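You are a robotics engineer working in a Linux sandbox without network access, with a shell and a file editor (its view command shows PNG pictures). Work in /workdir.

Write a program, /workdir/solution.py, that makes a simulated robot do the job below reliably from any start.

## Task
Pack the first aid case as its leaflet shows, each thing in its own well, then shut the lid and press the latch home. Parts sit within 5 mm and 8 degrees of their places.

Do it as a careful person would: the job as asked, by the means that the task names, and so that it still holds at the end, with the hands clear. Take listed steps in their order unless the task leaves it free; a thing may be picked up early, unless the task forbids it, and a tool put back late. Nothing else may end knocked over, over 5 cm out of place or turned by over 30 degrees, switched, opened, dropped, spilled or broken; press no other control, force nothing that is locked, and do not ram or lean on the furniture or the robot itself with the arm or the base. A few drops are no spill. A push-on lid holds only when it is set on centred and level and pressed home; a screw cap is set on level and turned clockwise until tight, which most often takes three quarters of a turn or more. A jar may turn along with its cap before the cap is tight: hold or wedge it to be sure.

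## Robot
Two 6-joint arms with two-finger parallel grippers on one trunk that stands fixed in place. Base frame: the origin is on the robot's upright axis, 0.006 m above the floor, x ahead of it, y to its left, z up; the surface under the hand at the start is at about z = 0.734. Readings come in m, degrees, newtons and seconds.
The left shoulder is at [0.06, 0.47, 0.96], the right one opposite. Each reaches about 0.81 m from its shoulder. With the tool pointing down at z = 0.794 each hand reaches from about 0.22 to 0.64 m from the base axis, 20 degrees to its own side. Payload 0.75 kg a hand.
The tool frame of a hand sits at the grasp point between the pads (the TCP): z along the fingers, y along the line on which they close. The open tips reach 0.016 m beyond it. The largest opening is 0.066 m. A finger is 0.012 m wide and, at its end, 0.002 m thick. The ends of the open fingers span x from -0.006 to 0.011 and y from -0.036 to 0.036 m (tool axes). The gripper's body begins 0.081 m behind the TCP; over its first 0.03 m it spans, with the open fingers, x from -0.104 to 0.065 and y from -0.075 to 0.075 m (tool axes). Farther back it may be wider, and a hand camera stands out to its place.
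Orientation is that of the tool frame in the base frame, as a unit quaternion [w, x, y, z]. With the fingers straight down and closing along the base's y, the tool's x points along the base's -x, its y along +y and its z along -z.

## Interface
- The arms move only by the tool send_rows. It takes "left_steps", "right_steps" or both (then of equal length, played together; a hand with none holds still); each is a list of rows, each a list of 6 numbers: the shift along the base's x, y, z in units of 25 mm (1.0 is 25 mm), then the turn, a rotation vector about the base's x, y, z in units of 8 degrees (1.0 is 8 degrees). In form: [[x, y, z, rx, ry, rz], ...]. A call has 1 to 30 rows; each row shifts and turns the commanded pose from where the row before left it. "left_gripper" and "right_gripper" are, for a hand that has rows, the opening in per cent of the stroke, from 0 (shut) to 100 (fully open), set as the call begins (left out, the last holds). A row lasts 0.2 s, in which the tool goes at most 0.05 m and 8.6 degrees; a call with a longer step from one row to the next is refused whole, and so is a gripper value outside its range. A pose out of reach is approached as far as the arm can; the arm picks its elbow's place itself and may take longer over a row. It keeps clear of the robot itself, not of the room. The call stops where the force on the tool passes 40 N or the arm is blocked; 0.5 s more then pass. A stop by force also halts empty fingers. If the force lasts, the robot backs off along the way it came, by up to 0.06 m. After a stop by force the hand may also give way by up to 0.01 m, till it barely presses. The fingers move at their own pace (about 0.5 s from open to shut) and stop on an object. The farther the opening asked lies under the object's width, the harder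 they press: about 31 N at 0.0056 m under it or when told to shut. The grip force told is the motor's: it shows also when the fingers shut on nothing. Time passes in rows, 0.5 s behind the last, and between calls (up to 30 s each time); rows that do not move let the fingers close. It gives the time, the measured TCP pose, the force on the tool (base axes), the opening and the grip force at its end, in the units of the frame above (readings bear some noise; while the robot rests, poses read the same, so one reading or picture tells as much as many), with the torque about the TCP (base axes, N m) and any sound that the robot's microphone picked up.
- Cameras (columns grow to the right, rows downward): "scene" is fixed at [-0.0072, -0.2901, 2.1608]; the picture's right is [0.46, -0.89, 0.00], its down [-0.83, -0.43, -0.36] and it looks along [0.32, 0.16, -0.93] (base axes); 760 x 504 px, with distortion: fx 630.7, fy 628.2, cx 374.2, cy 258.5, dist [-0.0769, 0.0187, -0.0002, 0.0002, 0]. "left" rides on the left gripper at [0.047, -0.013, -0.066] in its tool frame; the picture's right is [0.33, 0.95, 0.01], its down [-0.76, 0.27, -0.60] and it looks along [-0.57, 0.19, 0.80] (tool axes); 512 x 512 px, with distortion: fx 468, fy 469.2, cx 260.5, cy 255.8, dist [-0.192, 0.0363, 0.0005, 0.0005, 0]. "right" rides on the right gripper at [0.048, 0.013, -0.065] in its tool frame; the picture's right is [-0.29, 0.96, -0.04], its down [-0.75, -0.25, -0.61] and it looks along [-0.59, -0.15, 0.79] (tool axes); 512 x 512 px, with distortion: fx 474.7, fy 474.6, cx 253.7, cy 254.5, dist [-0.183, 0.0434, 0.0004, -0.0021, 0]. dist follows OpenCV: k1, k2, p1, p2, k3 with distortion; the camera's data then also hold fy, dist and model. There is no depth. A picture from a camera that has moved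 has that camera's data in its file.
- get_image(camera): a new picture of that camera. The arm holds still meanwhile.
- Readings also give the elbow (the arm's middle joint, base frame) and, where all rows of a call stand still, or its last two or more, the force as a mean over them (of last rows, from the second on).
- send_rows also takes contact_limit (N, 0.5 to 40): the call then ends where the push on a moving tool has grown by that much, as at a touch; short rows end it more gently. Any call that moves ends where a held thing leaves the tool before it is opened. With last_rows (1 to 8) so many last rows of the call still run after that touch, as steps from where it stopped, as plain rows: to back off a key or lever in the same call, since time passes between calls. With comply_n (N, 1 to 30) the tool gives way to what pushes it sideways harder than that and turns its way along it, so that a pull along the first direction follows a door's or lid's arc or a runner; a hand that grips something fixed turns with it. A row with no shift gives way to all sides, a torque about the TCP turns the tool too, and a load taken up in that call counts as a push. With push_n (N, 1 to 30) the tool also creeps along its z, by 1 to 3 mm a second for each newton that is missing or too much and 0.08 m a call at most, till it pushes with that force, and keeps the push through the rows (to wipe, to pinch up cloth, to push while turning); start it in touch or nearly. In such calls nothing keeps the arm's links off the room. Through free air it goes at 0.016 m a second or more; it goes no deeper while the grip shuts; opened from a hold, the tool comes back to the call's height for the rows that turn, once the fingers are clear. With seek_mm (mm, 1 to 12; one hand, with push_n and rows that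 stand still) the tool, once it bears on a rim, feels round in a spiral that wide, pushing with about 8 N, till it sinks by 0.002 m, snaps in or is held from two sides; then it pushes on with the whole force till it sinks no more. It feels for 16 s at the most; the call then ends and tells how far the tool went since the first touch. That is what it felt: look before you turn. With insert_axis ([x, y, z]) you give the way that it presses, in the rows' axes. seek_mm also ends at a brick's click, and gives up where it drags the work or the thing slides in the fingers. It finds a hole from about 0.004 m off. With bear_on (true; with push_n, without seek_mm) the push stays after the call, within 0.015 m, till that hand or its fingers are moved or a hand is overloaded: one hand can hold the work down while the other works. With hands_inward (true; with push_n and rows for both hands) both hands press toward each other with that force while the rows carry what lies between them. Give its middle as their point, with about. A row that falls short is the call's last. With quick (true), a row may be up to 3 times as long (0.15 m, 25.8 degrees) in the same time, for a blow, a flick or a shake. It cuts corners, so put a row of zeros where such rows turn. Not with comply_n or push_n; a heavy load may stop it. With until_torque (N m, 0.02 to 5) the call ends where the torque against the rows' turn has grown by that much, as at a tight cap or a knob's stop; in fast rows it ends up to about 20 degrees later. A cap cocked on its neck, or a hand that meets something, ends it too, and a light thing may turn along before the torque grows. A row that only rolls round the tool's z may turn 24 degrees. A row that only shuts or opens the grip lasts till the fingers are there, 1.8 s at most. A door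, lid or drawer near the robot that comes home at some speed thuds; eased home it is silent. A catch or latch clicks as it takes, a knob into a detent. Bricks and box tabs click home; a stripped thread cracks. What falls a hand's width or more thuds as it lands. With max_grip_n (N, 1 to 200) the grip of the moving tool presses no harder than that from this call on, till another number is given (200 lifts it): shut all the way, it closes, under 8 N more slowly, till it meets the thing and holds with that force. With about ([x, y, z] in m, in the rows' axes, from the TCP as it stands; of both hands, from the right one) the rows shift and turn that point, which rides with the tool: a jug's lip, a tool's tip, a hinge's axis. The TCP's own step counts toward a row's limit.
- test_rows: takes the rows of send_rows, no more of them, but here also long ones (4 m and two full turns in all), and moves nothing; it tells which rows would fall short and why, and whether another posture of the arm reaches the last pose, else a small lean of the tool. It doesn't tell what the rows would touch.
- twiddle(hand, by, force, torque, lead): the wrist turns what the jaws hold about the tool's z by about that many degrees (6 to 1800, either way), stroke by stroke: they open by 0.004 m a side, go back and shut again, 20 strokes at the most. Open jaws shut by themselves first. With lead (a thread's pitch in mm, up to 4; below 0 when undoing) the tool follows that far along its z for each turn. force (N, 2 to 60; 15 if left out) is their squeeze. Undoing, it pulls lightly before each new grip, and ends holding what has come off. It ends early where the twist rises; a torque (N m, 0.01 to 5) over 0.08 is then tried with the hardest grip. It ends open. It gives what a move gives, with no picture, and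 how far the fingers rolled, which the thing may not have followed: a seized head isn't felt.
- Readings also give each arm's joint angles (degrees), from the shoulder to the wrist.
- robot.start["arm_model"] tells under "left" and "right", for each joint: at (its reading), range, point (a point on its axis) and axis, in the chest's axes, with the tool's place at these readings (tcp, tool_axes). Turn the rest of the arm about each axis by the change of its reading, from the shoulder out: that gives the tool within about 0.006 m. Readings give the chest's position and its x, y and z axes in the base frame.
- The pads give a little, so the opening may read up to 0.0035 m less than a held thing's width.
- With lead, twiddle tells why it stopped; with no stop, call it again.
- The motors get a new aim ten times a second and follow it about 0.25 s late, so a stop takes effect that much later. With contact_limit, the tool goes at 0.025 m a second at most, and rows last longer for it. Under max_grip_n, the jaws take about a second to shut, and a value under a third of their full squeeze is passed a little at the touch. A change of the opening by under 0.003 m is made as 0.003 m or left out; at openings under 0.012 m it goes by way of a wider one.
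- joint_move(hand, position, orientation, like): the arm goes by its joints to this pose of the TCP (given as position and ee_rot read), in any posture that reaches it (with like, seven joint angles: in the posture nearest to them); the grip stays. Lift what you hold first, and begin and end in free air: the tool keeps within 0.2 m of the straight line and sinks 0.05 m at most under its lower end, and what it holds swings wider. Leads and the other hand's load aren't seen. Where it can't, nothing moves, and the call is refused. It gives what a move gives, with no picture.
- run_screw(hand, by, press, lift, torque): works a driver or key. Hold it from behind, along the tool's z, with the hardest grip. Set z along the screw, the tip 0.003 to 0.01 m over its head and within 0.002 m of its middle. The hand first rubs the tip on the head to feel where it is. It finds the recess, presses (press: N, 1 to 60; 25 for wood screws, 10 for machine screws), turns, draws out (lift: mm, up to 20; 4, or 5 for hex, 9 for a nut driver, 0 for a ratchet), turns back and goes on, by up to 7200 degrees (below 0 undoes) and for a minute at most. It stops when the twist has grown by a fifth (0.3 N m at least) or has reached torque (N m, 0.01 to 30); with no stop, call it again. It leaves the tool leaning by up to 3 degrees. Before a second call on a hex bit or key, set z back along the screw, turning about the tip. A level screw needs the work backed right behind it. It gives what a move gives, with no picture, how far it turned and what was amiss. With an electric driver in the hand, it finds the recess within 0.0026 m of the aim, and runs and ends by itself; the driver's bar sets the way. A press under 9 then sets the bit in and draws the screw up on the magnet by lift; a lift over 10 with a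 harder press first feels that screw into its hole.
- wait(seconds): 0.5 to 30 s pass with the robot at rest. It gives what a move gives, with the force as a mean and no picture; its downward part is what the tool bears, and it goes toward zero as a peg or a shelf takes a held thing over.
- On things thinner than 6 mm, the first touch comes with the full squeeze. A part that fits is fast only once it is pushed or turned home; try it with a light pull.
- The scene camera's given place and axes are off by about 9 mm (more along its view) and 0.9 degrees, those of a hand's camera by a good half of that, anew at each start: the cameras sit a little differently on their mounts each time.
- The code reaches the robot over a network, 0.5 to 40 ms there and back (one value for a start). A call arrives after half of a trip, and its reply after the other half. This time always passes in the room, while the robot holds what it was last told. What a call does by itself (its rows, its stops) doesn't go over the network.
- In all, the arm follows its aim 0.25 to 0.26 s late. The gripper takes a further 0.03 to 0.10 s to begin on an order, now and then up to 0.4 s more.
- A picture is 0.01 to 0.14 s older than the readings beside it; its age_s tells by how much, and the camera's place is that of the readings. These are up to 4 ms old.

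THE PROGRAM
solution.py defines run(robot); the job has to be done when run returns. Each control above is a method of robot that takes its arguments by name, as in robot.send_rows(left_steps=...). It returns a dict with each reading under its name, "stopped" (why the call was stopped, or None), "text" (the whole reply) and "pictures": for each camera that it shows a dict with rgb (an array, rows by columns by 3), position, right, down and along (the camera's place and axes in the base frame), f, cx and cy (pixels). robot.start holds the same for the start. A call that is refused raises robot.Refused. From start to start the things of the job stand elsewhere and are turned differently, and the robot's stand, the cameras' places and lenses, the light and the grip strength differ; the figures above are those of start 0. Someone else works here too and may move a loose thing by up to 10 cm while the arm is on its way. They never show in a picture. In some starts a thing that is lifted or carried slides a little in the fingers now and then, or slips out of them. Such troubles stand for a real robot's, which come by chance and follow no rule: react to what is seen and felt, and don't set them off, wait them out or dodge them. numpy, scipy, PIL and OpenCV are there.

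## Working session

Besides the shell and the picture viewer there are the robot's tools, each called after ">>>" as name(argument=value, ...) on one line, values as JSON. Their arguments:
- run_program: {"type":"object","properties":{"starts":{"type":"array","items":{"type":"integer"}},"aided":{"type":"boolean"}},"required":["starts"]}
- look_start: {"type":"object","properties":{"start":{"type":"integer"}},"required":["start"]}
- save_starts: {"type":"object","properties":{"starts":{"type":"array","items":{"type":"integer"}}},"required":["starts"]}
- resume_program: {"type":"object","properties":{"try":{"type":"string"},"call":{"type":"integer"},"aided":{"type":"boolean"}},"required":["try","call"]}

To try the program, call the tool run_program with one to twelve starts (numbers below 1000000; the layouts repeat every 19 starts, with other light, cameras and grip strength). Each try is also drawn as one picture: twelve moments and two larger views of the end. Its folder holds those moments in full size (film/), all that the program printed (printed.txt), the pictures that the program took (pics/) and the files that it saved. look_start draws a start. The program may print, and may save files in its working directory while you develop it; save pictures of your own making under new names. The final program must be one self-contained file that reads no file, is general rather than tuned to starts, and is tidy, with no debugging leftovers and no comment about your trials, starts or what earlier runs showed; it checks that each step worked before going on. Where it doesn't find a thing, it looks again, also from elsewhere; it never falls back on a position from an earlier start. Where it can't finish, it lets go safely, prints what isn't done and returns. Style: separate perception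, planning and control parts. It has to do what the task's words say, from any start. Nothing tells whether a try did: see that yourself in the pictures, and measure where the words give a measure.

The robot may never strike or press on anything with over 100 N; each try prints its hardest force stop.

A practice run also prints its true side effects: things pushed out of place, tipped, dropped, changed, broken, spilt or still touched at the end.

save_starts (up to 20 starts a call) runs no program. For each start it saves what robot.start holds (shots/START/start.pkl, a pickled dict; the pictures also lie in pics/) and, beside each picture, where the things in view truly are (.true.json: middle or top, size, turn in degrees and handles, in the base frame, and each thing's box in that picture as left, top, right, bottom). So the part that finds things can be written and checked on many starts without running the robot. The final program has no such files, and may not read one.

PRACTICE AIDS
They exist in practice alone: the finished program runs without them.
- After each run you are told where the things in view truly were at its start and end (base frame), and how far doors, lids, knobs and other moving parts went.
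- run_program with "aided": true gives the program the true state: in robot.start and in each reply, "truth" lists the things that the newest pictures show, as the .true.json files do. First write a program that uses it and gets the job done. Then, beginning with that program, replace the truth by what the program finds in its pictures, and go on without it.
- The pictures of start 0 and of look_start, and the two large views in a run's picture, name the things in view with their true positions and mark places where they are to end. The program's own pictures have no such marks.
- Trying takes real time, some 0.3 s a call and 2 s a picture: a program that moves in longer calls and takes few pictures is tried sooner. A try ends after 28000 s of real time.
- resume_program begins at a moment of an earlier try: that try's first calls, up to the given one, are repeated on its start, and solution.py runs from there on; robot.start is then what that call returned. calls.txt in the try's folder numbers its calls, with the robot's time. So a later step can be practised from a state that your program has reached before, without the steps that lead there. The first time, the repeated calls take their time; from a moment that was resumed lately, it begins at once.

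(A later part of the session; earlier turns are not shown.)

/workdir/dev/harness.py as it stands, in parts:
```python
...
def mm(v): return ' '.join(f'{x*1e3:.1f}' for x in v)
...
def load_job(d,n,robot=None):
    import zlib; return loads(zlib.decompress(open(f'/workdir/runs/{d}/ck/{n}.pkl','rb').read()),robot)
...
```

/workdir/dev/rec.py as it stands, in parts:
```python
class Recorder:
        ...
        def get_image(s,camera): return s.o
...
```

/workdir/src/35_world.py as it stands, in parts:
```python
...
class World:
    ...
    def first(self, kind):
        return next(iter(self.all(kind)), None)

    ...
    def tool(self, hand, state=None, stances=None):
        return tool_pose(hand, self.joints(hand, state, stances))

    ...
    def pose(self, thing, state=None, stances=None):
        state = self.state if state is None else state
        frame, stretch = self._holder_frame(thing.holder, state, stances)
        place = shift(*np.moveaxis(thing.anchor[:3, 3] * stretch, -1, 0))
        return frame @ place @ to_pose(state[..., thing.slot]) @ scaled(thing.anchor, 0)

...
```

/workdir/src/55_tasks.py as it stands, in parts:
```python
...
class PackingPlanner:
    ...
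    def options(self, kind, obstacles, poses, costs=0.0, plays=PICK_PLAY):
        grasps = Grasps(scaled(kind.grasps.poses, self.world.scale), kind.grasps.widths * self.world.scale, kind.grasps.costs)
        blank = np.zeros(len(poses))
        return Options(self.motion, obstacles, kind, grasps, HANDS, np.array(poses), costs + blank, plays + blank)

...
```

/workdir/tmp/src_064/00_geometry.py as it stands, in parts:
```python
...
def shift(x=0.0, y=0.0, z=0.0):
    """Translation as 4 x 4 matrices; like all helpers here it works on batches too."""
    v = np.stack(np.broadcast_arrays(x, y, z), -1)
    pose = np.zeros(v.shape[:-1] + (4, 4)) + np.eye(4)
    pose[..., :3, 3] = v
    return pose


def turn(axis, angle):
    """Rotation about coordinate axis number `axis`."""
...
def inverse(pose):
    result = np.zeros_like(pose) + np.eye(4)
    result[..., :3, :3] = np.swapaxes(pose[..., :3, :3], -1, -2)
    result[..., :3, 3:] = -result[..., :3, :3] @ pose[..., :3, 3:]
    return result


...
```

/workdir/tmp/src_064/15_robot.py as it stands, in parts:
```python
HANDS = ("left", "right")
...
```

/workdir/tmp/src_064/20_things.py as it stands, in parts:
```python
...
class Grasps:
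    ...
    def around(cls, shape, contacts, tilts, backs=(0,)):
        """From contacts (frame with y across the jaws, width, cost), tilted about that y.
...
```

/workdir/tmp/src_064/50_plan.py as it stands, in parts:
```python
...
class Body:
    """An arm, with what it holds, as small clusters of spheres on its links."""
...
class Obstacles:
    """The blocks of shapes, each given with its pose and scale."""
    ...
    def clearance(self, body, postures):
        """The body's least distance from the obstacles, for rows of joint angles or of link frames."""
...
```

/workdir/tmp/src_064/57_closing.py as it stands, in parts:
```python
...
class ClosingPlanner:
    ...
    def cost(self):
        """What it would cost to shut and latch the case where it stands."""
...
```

```bash
cd /workdir && sed -n 1,30p src/15_robot.py && cat > tmp/t3.py <<'E'
exec(open('/workdir/dev/lib.py').read())
job=load_job('066_start5718',172); w=job.world; P=job.planner; t=w.first(PURPLE_CARTON); seat=SEATS[1]
C=inverse(w.pose(w.first(CASE))); here=w.pose(t); top=shift(z=t.kind.shape.half[2]-0.01)
ob=Obstacles.around(w,[t])
poses=[here@top@turn(0,l*DEG)@inverse(top) for l in (0,-24,-12,12,24)]
for play in (6,12):
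  o=P.options(t.kind,ob,poses,0,play*MM)
  for p in range(5):
    for wd in np.unique(o.width):
      for h in (0,1):
        m=np.flatnonzero((o.pose==p)&(o.width==wd)&(o.hand==h))
        if len(m):
            g=ob.clearance(Body(w,HANDS[h],wd+play*MM),o.q[m]); k=m[g.argmax()]; T=C@o.tool[k]
            if g.max()>-3*MM: print(play,p,mm([wd]),h,len(m),mm([g.max()]),o.cost[k].round(1),mm(T[:3,3]),T[:3,2])
E
python3 tmp/t3.py
```

```text
HANDS = ("left", "right")
SHOULDER = {"left": np.array([0.06, 0.47, 0.96]), "right": np.array([0.06, -0.47, 0.96])}
MIRROR = {"left": np.array([-1, 1, 1, -1, 1, -1]), "right": np.ones(6)}
ELBOW, FOREARM, WRIST = (0.05955, 0.0, 0.3), 0.3, 0.1998
LOWEST = np.array([-100, -70, 27, -160, 11, -171]) * DEG
HIGHEST = np.array([100, 69.3, 165, 160, 122, 171]) * DEG
AXES = (2, 1, 1, 2, 1, 2)
MASSES = ((1, 0.80, (0.012, 0, 0.207)), (2, 0.79, (0, 0, 0.106)), (3, 0.32, (0, 0, -0.049)),
          (4, 0.41, (0.01, 0, 0.047)), (5, 0.72, (-0.01, 0, -0.1)))  # link, kg, centre
STROKE = 0.066
PAD = np.array([2.5, 0, 6]) * MM  # the middle of the pads in the tool frame
TIP = np.array([2.5, 0, 16]) * MM  # between the fingertips
DOWN = np.diag([-1.0, 1, -1, 1])
# Cross-sections of a finger: tool z, half its width, its inner and outer face from the pad.
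FINGER = np.array([(-72, 20, 6, 28), (-52, 20, 6, 28), (-45, 29, 5, 28), (-35, 23, 4, 25),
                   (-20, 17, 3, 18), (0, 10, 1, 8), (16, 5, 0, 2)])
PALM = (Shape().block((-21, 21), (-75, 75), (-97, -72)).block((-31, 31), (-75, 75), (-104, -90))
        .block((-32, 32), (-36, 36), (-215, -97)).block((-106, -25), (-22, 22), (-135, -96))
        .block((25, 66), (-28, 28), (-115, -88)))
LIMBS = {1: Shape().block((-45, 100), (-60, 60), (0, 345)), 2: Shape().block((-42, 42), (-48, 48), (-40, 330))}


def link_frames(hand, q):
    """The frames of the six links at joint angles q; the last one is the tool's."""
    before = (SHOULDER[hand], (0, 0, 0), ELBOW, (0, 0, FOREARM), (0, 0, 0), (0, 0, WRIST))
    frames = [np.eye(4)]
    for joint, (offset, axis) in enumerate(zip(before, AXES)):
        frames.append(frames[-1] @ shift(*offset) @ turn(axis, q[..., joint]))
    return np.stack(frames[1:], -3)

6 3 49.1 0 72 -0.7 2.7 -22.9 29.9 58.6 [ 0.133  0.154 -0.979]
6 3 49.1 1 121 0.5 2.3 -22.3 29.9 58.4 [ 0.047  0.165 -0.985]
6 4 49.1 0 85 3.1 2.7 -26.2 29.3 54.3 [ 0.243  0.282 -0.928]
6 4 49.1 1 133 3.1 3.9 -26.2 29.3 54.3 [ 0.243  0.282 -0.928]
12 3 49.1 0 72 -1.9 2.7 -22.9 29.9 58.6 [ 0.133  0.154 -0.979]
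12 3 49.1 1 121 -0.4 1.8 -21.8 29.8 58.2 [-0.04   0.175 -0.984]
12 4 49.1 0 85 1.9 2.7 -25.7 29.3 54.2 [ 0.16   0.306 -0.938]
12 4 49.1 1 133 1.9 2.7 -25.7 29.3 54.2 [ 0.16   0.306 -0.938]
```

```bash
cd /workdir && paste <(grep get_image runs/064_start5718/calls.txt) <(ls runs/064_start5718/pics/*.png | grep -v "/000" | xargs -n1 basename) | sed -n 36,44p; sed -n 138,152p runs/064_start5718/calls.txt; cat > solution.py <<'E'
def run(robot):
    s=robot.start
    print(s.get('left_position'),s.get('left_ee_rot'),s.get('left_width'),s.get('left_force'))
    for cam in ('left',):
        for t in robot.get_image(camera=cam).get('truth',[]):
            if t['name'] in('purple lozenge carton','first aid case'): print({k:t[k] for k in t if k in('name','centre','yaw','tilt','foot_top_z','up','axis')})
E
```

```text
113 370.8 s get_image	140_left.png
117 375.7 s get_image	144_left.png
122 383.6 s get_image	149_left.png
125 392.6 s get_image	153_left.png
128 397.0 s get_image	156_left.png
132 401.9 s get_image	160_left.png
138 409.5 s get_image	166_left.png
141 425.9 s get_image	170_left.png
143 452.9 s get_image	173_left.png
138 409.5 s get_image
139 423.9 s send_rows
140 425.9 s send_rows
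141 425.9 s get_image
142 452.9 s send_rows
143 452.9 s get_image
144 488.5 s send_rows
145 495.1 s send_rows
146 497.7 s send_rows
147 497.7 s get_image
148 498.8 s send_rows
149 501.8 s send_rows
150 503.6 s send_rows
151 503.6 s get_image
152 505.9 s send_rows
```

>>> resume_program(try="064_start5718", call=131, aided=true)

```text
start 5718: the program ran to its end; ended at 402 s after 1 calls; force stops 0; side effects: fa lozenges is still touched; picture: runs/072_start5718/film.png
truly, at the start (base frame, m): first aid case middle [0.466, -0.052, 0.778], turned -89.0 degrees; white dressing carton middle [0.612, -0.419, 0.749], turned -4.0 degrees; purple lozenge carton middle [0.556, 0.37, 0.756], turned 92.0 degrees; yellow plaster carton middle [0.571, 0.299, 0.769], turned -43.0 degrees; small saline bottle middle [0.603, 0.1, 0.789], turned 48.0 degrees; small antiseptic bottle middle [0.606, 0.17, 0.789], turned 26.0 degrees; red balm pot middle [0.395, -0.308, 0.754], turned -22.0 degrees; long crepe bandage middle [0.479, 0.178, 0.746]; long crepe bandage middle [0.294, 0.239, 0.746]; long crepe bandage middle [0.353, 0.166, 0.746]; lift out tray middle [0.474, -0.49, 0.745], turned 120.0 degrees; short crepe bandage middle [0.601, -0.231, 0.744]; plaster tape reel middle [0.28, 0.311, 0.745], turned 113.0 degrees; plaster tape reel middle [0.604, -0.167, 0.745], turned 110.0 degrees; green latch middle [0.616, -0.049, 0.99], turned to 70.0 degrees (shut 0.0, open 80.0); case lid middle [0.602, -0.049, 0.895], turned to 110.0 degrees (shut 0.0, open 110.0)
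truly, at the end (base frame, m): first aid case middle [0.433, -0.048, 0.778], turned -76.0 degrees; white dressing carton middle [0.409, 0.037, 0.754], turned -76.0 degrees; purple lozenge carton middle [0.451, 0.001, 0.78], turned 105.0 degrees; yellow plaster carton middle [0.571, 0.299, 0.769], turned -43.0 degrees; small saline bottle middle [0.603, 0.1, 0.789], turned 48.0 degrees; small antiseptic bottle middle [0.606, 0.17, 0.789], turned 26.0 degrees; red balm pot middle [0.395, -0.308, 0.754], turned -22.0 degrees; long crepe bandage middle [0.479, 0.178, 0.746]; long crepe bandage middle [0.294, 0.239, 0.746]; long crepe bandage middle [0.353, 0.166, 0.746]; lift out tray middle [0.474, -0.49, 0.745], turned 120.0 degrees; short crepe bandage middle [0.601, -0.231, 0.744]; plaster tape reel middle [0.604, -0.167, 0.745], turned 110.0 degrees; green case handle middle [0.571, -0.015, 0.867], turned to 0.0 degrees (shut 0.0, open 90.0); case lid middle [0.565, -0.015, 0.895], turned to 110.0 degrees (shut 0.0, open 110.0); green latch middle [0.578, -0.012, 0.99], turned to 70.0 degrees (shut 0.0, open 80.0)
truly, parts that move: green latch turns from 0 (shut) to 80 (open) degrees: 70 at the start, 70 to 70 on the way, 70 at the end; case lid turns from 0 (shut) to 110 (open) degrees: 110 at the start, 110 to 110 on the way, 110 at the end; green case handle turns from 0 (shut) to 90 (open) degrees: 0 at the start, 0 to 0 on the way, 0 at the end
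[0.4306, -0.01, 0.8012] [0.019, 0.983, 0.146, 0.111] 0.0276 [-6.7, 9.3, 2.7]
{'name': 'first aid case', 'centre': [0.433, -0.048, 0.778], 'yaw': -76.0, 'tilt': 0, 'foot_top_z': [0.732, 0.824]}
{'name': 'purple lozenge carton', 'centre': [0.451, 0.001, 0.78], 'yaw': 105.0, 'tilt': 5, 'foot_top_z': [0.754, 0.806]}
```

>>> resume_program(try="064_start5718", call=133, aided=true)

```text
start 5718: the program ran to its end; ended at 403 s after 1 calls; force stops 0; side effects: fa lozenges is still touched; picture: runs/073_start5718/film.png
truly, at the start (base frame, m): first aid case middle [0.466, -0.052, 0.778], turned -89.0 degrees; white dressing carton middle [0.612, -0.419, 0.749], turned -4.0 degrees; purple lozenge carton middle [0.556, 0.37, 0.756], turned 92.0 degrees; yellow plaster carton middle [0.571, 0.299, 0.769], turned -43.0 degrees; small saline bottle middle [0.603, 0.1, 0.789], turned 48.0 degrees; small antiseptic bottle middle [0.606, 0.17, 0.789], turned 26.0 degrees; red balm pot middle [0.395, -0.308, 0.754], turned -22.0 degrees; long crepe bandage middle [0.479, 0.178, 0.746]; long crepe bandage middle [0.294, 0.239, 0.746]; long crepe bandage middle [0.353, 0.166, 0.746]; lift out tray middle [0.474, -0.49, 0.745], turned 120.0 degrees; short crepe bandage middle [0.601, -0.231, 0.744]; plaster tape reel middle [0.28, 0.311, 0.745], turned 113.0 degrees; plaster tape reel middle [0.604, -0.167, 0.745], turned 110.0 degrees; green latch middle [0.616, -0.049, 0.99], turned to 70.0 degrees (shut 0.0, open 80.0); case lid middle [0.602, -0.049, 0.895], turned to 110.0 degrees (shut 0.0, open 110.0)
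truly, at the end (base frame, m): first aid case middle [0.433, -0.048, 0.778], turned -76.0 degrees; white dressing carton middle [0.409, 0.037, 0.754], turned -76.0 degrees; purple lozenge carton middle [0.452, -0.001, 0.775], turned 104.0 degrees; yellow plaster carton middle [0.571, 0.299, 0.769], turned -43.0 degrees; small saline bottle middle [0.603, 0.1, 0.789], turned 48.0 degrees; small antiseptic bottle middle [0.606, 0.17, 0.789], turned 26.0 degrees; red balm pot middle [0.395, -0.308, 0.754], turned -22.0 degrees; long crepe bandage middle [0.479, 0.178, 0.746]; long crepe bandage middle [0.294, 0.239, 0.746]; long crepe bandage middle [0.353, 0.166, 0.746]; lift out tray middle [0.474, -0.49, 0.745], turned 120.0 degrees; short crepe bandage middle [0.601, -0.231, 0.744]; plaster tape reel middle [0.604, -0.167, 0.745], turned 110.0 degrees; green case handle middle [0.571, -0.015, 0.867], turned to 0.0 degrees (shut 0.0, open 90.0); case lid middle [0.565, -0.015, 0.895], turned to 110.0 degrees (shut 0.0, open 110.0); green latch middle [0.578, -0.012, 0.99], turned to 70.0 degrees (shut 0.0, open 80.0)
truly, parts that move: green latch turns from 0 (shut) to 80 (open) degrees: 70 at the start, 70 to 70 on the way, 70 at the end; case lid turns from 0 (shut) to 110 (open) degrees: 110 at the start, 110 to 110 on the way, 110 at the end; green case handle turns from 0 (shut) to 90 (open) degrees: 0 at the start, 0 to 0 on the way, 0 at the end
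[0.4306, -0.0097, 0.7999] [0.018, 0.983, 0.145, 0.111] 0.0408 [-12.4, 18.3, 2.1]
{'name': 'first aid case', 'centre': [0.433, -0.048, 0.778], 'yaw': -76.0, 'tilt': 0, 'foot_top_z': [0.732, 0.824]}
{'name': 'purple lozenge carton', 'centre': [0.452, -0.001, 0.775], 'yaw': 104.0, 'tilt': 8, 'foot_top_z': [0.749, 0.8]}
```

```bash
cd /workdir && sed -n '/^class Eyes/,/^class Finder/p' src/40_find.py | head -130; sed -n 17,60p src/35_world.py; sed -n '/def move/,$p' src/35_world.py
```

```text
class Eyes:
    """Takes pictures with the hands' cameras and checks in them what the world believes."""

    def __init__(self, robot, world):
        self.robot, self.world, self.random = robot, world, np.random.default_rng(0)
        self.tints = {hand: np.zeros((100, 100)) for hand in HANDS}
        self.gains = {hand: np.ones(3, np.float32) for hand in HANDS}

    def take(self, hand):
        world = self.world
        picture = Picture(self.robot.get_image(camera=hand)["pictures"][hand])
        picture.hide_fingers(world.mount(hand), world.stances[hand].opening)
        picture.gain = self.gains[hand]
        view = View(hand, picture, world.stances)
        if world.camera(view)[2, 3] > world.table + 0.33:
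            self._balance(view)
        view.classes = classify(picture)
        return view

    def _balance(self, view):
        """Set the camera's colour gains so that the commonest tint on the table is the table's."""
        picture, camera = view.picture, self.world.camera(view)
        pixels = np.argwhere(picture.valid[::8, ::8])[:, ::-1] * 8
        spots = on_plane(camera, picture.rays(pixels), self.world.table)
        bare = trace(self.world.solids(camera), picture.rays(pixels), Z)[2] < 0
        u, v = pixels[bare & (np.abs(spots[:, 0] - 0.43) < 0.17) & (np.abs(spots[:, 1] + 0.1) < 0.45)].T
        self.tints[view.hand] += np.histogram2d(*chroma(cv2.blur(picture.rgb, (7, 7))[v, u]).T, 100, [(-0.6, 0.4)] * 2)[0]
        counts = cv2.GaussianBlur(self.tints[view.hand], (0, 0), 2.5)
        if counts.sum() > 300:
            tint = np.array(np.unravel_index(counts.argmax(), counts.shape)) / 100 - 0.595
            self.gains[view.hand][[0, 2]] = np.exp(1.1 * (chroma(TABLE) - tint))

    def likeness(self, view, thing, pose):
        """The share of a thing, posed so in the camera, that is in view, and how well its colours agree."""
        shape, picture = self.world.looks(thing.kind), view.picture
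        grid = np.mgrid[-0.9:1:0.3, -0.9:1:0.3, -0.9:1:0.3].reshape(3, -1).T
        points = carry(pose, shape.middle + grid * shape.half)
        rays = points / np.maximum(points[:, 2:], 1e-3)
        depth, _, colour = shape.cast(inverse(pose)[:3, 3], rays @ pose[:3, :3])
        others = self.world.solids(self.world.camera(view), [thing], view.stances)
        seen = (depth < trace(others, rays, Z)[0]) & picture.shows(picture.project(points))
        u, v = view.cells(points[seen])
        agreement = view.classes[v, u, palette_odds(chroma(colour[seen])).argmax(1)] / 255
        rgb = picture.raw[2 * v, 2 * u]
        telling = np.where((rgb.min(-1) > 170) | (rgb.max(-1) < 80), np.maximum(agreement, 0.2), 1)  # glare and deep shade
        return seen.sum() / max(np.isfinite(depth).sum(), 1), agreement.sum() / max(telling.sum(), 1)

    def legibility(self, view, thing, pose):
        """How well the view shows the print of a thing, if it is posed so in the camera."""
        picture, total = view.picture, 0.0
        others = self.world.solids(self.world.camera(view), [thing], view.stances)
        for face in thing.kind.prints:
            points = carry(pose, face.points.reshape(-1, 3))
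            pixels, facing = picture.project(points), -unit(points.mean(0)) @ pose[:3, :3] @ face.normal
            seen = picture.shows(pixels) & (points[:, 2] < trace(others, points / points[:, 2:], Z)[0])
            if facing < 0.2 or seen.mean() < 0.4:
                continue
            seen, pixels = seen.reshape(face.ink.shape).astype(float), pixels.reshape(*face.ink.shape, 2).astype(np.float32)
            brightness = np.log(cv2.remap(picture.rgb[..., 1], pixels, None, cv2.INTER_LINEAR) + 10.0)
            a, b = (unit(detail(image, seen).ravel()) for image in (brightness, face.ink))
            total += max(a @ b, 0) ** 2 * seen.mean()
        return total

    def examine(self, view, thing):
        """The match of a thing in a view, or None if too little of it is in sight."""
        if self.likeness(view, thing, self.world.seen_from(view, thing))[0] < 0.06:
            return None
        match = self.world.match(view, thing)
        if match is None or match.count < 25:
            return None
        match.share, match.colour = self.likeness(view, thing, match.pose)
        if thing.kind.soft and match.colour > 0.75:  # a dent takes some of its edges away
            match.score += 0.4 * np.clip(0.5 - match.score, 0, match.score)
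        return match

    def confirm(self, view, thing):
        """Whether the view shows the thing where it is believed to be; None if it can't tell."""
        match = self.examine(view, thing)
        if match is None:
            return None
        mark = match.score * np.clip(match.colour / 0.6, 0.58, 1)
        if mark > (0.2 if thing.holder in HANDS or thing.kind.soft else 0.28) and match.surprise < 7:
            self.world.absorb(view, thing, match)
            return True
        return False if match.share > 0.3 else None

    def has_moved(self, view, thing, spread):
        """Whether the thing fits the view clearly better if it is allowed to have moved by so much."""
        stayed = self.examine(view, thing)
        with self.world.supposing():
            self.world.loosen(thing, spread)
            moved = self.examine(view, thing)
        return bool(stayed and moved) and moved.score > max(1.12 * stayed.score, 0.25)

    def certain(self, view, thing):
        """Like `confirm`, but for a thing that may not be there at all."""
        match = self.examine(view, thing)
        if match is None or match.share < 0.6 or match.score < thing.kind.proof or match.score * match.colour < 0.22:
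            return False
        self.world.absorb(view, thing, match)
        return True

    def suppose(self, views, thing, pose, spread):
        """How well the views show a thing near a pose in its holder, and where they put it there."""
        world = self.world
        with world.supposing():
            world.put(thing, world.frame(thing.holder) @ pose, spread, thing.holder)
            marks = []
            for view in views + views[:-1]:
                world.forget_drift(view.hand)
                if isinstance(thing.holder, Thing):
                    self.confirm(view, thing.holder)
                match = self.examine(view, thing)
                marks.append(match.score * min(match.colour / thing.kind.vivid, 1) ** 2 if match else 0)
                if match:
                    world.absorb(view, thing, match)
            return np.mean(marks[-len(views):]), inverse(world.frame(thing.holder)) @ world.pose(thing)

    def best_fit(self, views, thing, pose, spread):
        """The best of many suppositions, scattered ever closer around a pose in the holder."""
        best = self.suppose(views, thing, pose, spread)
        for size in np.repeat([2.0, 1.0], [22, 8]):
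            middle = pose if size > 1 else best[1]
            guess = shift(*middle[:3, 3]) @ to_pose(size * spread * self.random.normal(size=6)) @ scaled(middle, 0)
            best = max(best, self.suppose(views, thing, guess, spread), key=lambda fit: fit[0])
        return best

    def in_sight(self, view, points):
        camera, world = self.world.camera(view), self.world
        local = carry(inverse(camera), points) / world.scale
    opening: float


@dataclass
class View:
    hand: str
    picture: Picture
    stances: dict
    classes: np.ndarray = None

    def cells(self, points):
        """Column and row in `classes` of points in the camera's frame."""
        cells = np.clip(self.picture.project(points) / 2 + 0.5, 0, self.picture.size // 2 - 1).astype(int)
        return cells[..., 0], cells[..., 1]


ARM_DOUBT = np.r_[np.array([1.5, 0.8, 0.8, 3.2, 1.5, 3.2]) * DEG,  # zero error of each joint
                  np.array([0.05, 0.05, 0.07, 0.15, 0.08, 0.15]) * DEG,  # its play
                  np.array([0.05, 0.05, 0.07, 0.12, 0.12, 0.15]) * DEG,  # its error of the moment
                  [4 * MM] * 3, [0.4 * DEG] * 3]  # the camera on its mount
ZERO, PLAY, DRIFT, MOUNT = ({hand: slice(24 * h + 6 * k, 24 * h + 6 * k + 6) for h, hand in enumerate(HANDS)}
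                            for k in range(4))
HEIGHT, SCALE = 48, 49


def doubt(x, y, z, about_x, about_y, about_z):
    return np.array([x * MM, y * MM, z * MM, about_x * DEG, about_y * DEG, about_z * DEG])


def read_tool(reply, hand):
    pose = shift(*reply[f"{hand}_position"])
    pose[:3, :3] = Rotation.from_quat(np.roll(reply[f"{hand}_ee_rot"], -1)).as_matrix()
    return pose


def read_camera(picture):
    pose = shift(*picture["position"])
    pose[:3, :3] = Rotation.from_matrix(np.array([picture[k] for k in ("right", "down", "along")]).T).as_matrix()
    return pose


def read_joints(reply, hand):
    """From the tool's pose, which is read more finely than the angles are."""
    return solve_joints(hand, read_tool(reply, hand))
    def move(self, hand, q, opening):
        """Take in new readings of an arm."""
        before = self.stances[hand]
        change = q - before.q
        self.stances = {**self.stances, hand: Stance(q, np.clip(before.sense + change / (0.2 * DEG), -1, 1), opening)}
        self.forget_drift(hand, np.exp(-np.linalg.norm(change) / (25 * DEG)))

    def forget_drift(self, hand, kept=0.0):
        self._fade(DRIFT[hand], kept, ARM_DOUBT[12:18])

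    def seen_from(self, view, thing, state=None):
        """The thing's pose in the camera, in the units of its model."""
        state = self.state if state is None else state
        return scaled(inverse(self.camera(view, state)) @ self.pose(thing, state, view.stances), 1 / state[..., SCALE])

    def _linearise(self, view, thing, about, state):
        nudged = state + 1e-5 * np.eye(len(state) + 1)[:, 1:]
        steps = to_step(inverse(about) @ self.seen_from(view, thing, nudged))
        return steps[0], (steps[1:] - steps[0]).T / 1e-5

    def match(self, view, thing):
        """Fit the thing's model to the picture, within what is believed of its pose."""
        believed = self.seen_from(view, thing)
        slope = self._linearise(view, thing, believed, self.state)[1]
        spread = np.linalg.cholesky(slope @ self.covariance @ slope.T + model_doubt(thing, believed))
        camera = self.camera(view)
        return fit_pose(view.picture, self.looks(thing.kind), believed, spread,
                        self.solids(camera, [thing], view.stances), camera[2, :3])

    def absorb(self, view, thing, match):
        """Correct the state by a match."""
        damping = np.linalg.inv(np.eye(6) + match.normal @ model_doubt(thing, match.about))
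        normal, pull, state = damping @ match.normal, damping @ match.pull, self.state
        for _ in range(3):
            step, slope = self._linearise(view, thing, match.about, state)
            lever = self.covariance @ slope.T
            gain = lever @ np.linalg.inv(np.eye(6) + normal @ slope @ lever)
            state = self.state + gain @ (pull - normal @ (step + slope @ (self.state - state)))
        shrink = gain @ normal @ lever.T
        self.state, self.covariance = state, self.covariance - (shrink + shrink.T) / 2


def model_doubt(thing, pose):
    """How far a fit at this pose in a camera may err.

    A squeezed roll seems nearer or farther than it is, and seen end on it hardly tells how it leans.
    """
    covariance = np.diag(doubt(0.25, 0.25, 0.25, 0.08, 0.08, 0.08) ** 2)
    if thing.kind.soft and thing.holder in HANDS:
        eye = inverse(pose)[:3, 3]
        for error in (np.r_[0.05 * eye, 0, 0, 0], np.r_[0, 0, 0, 8 * DEG * np.cross(Z, unit(eye))]):
            covariance += np.outer(error, error)
        covariance += np.diag(doubt(6, 6, 0, 8, 8, 0) ** 2) * np.exp(-(np.hypot(*eye[:2]) / 0.024) ** 2)
    return covariance
```

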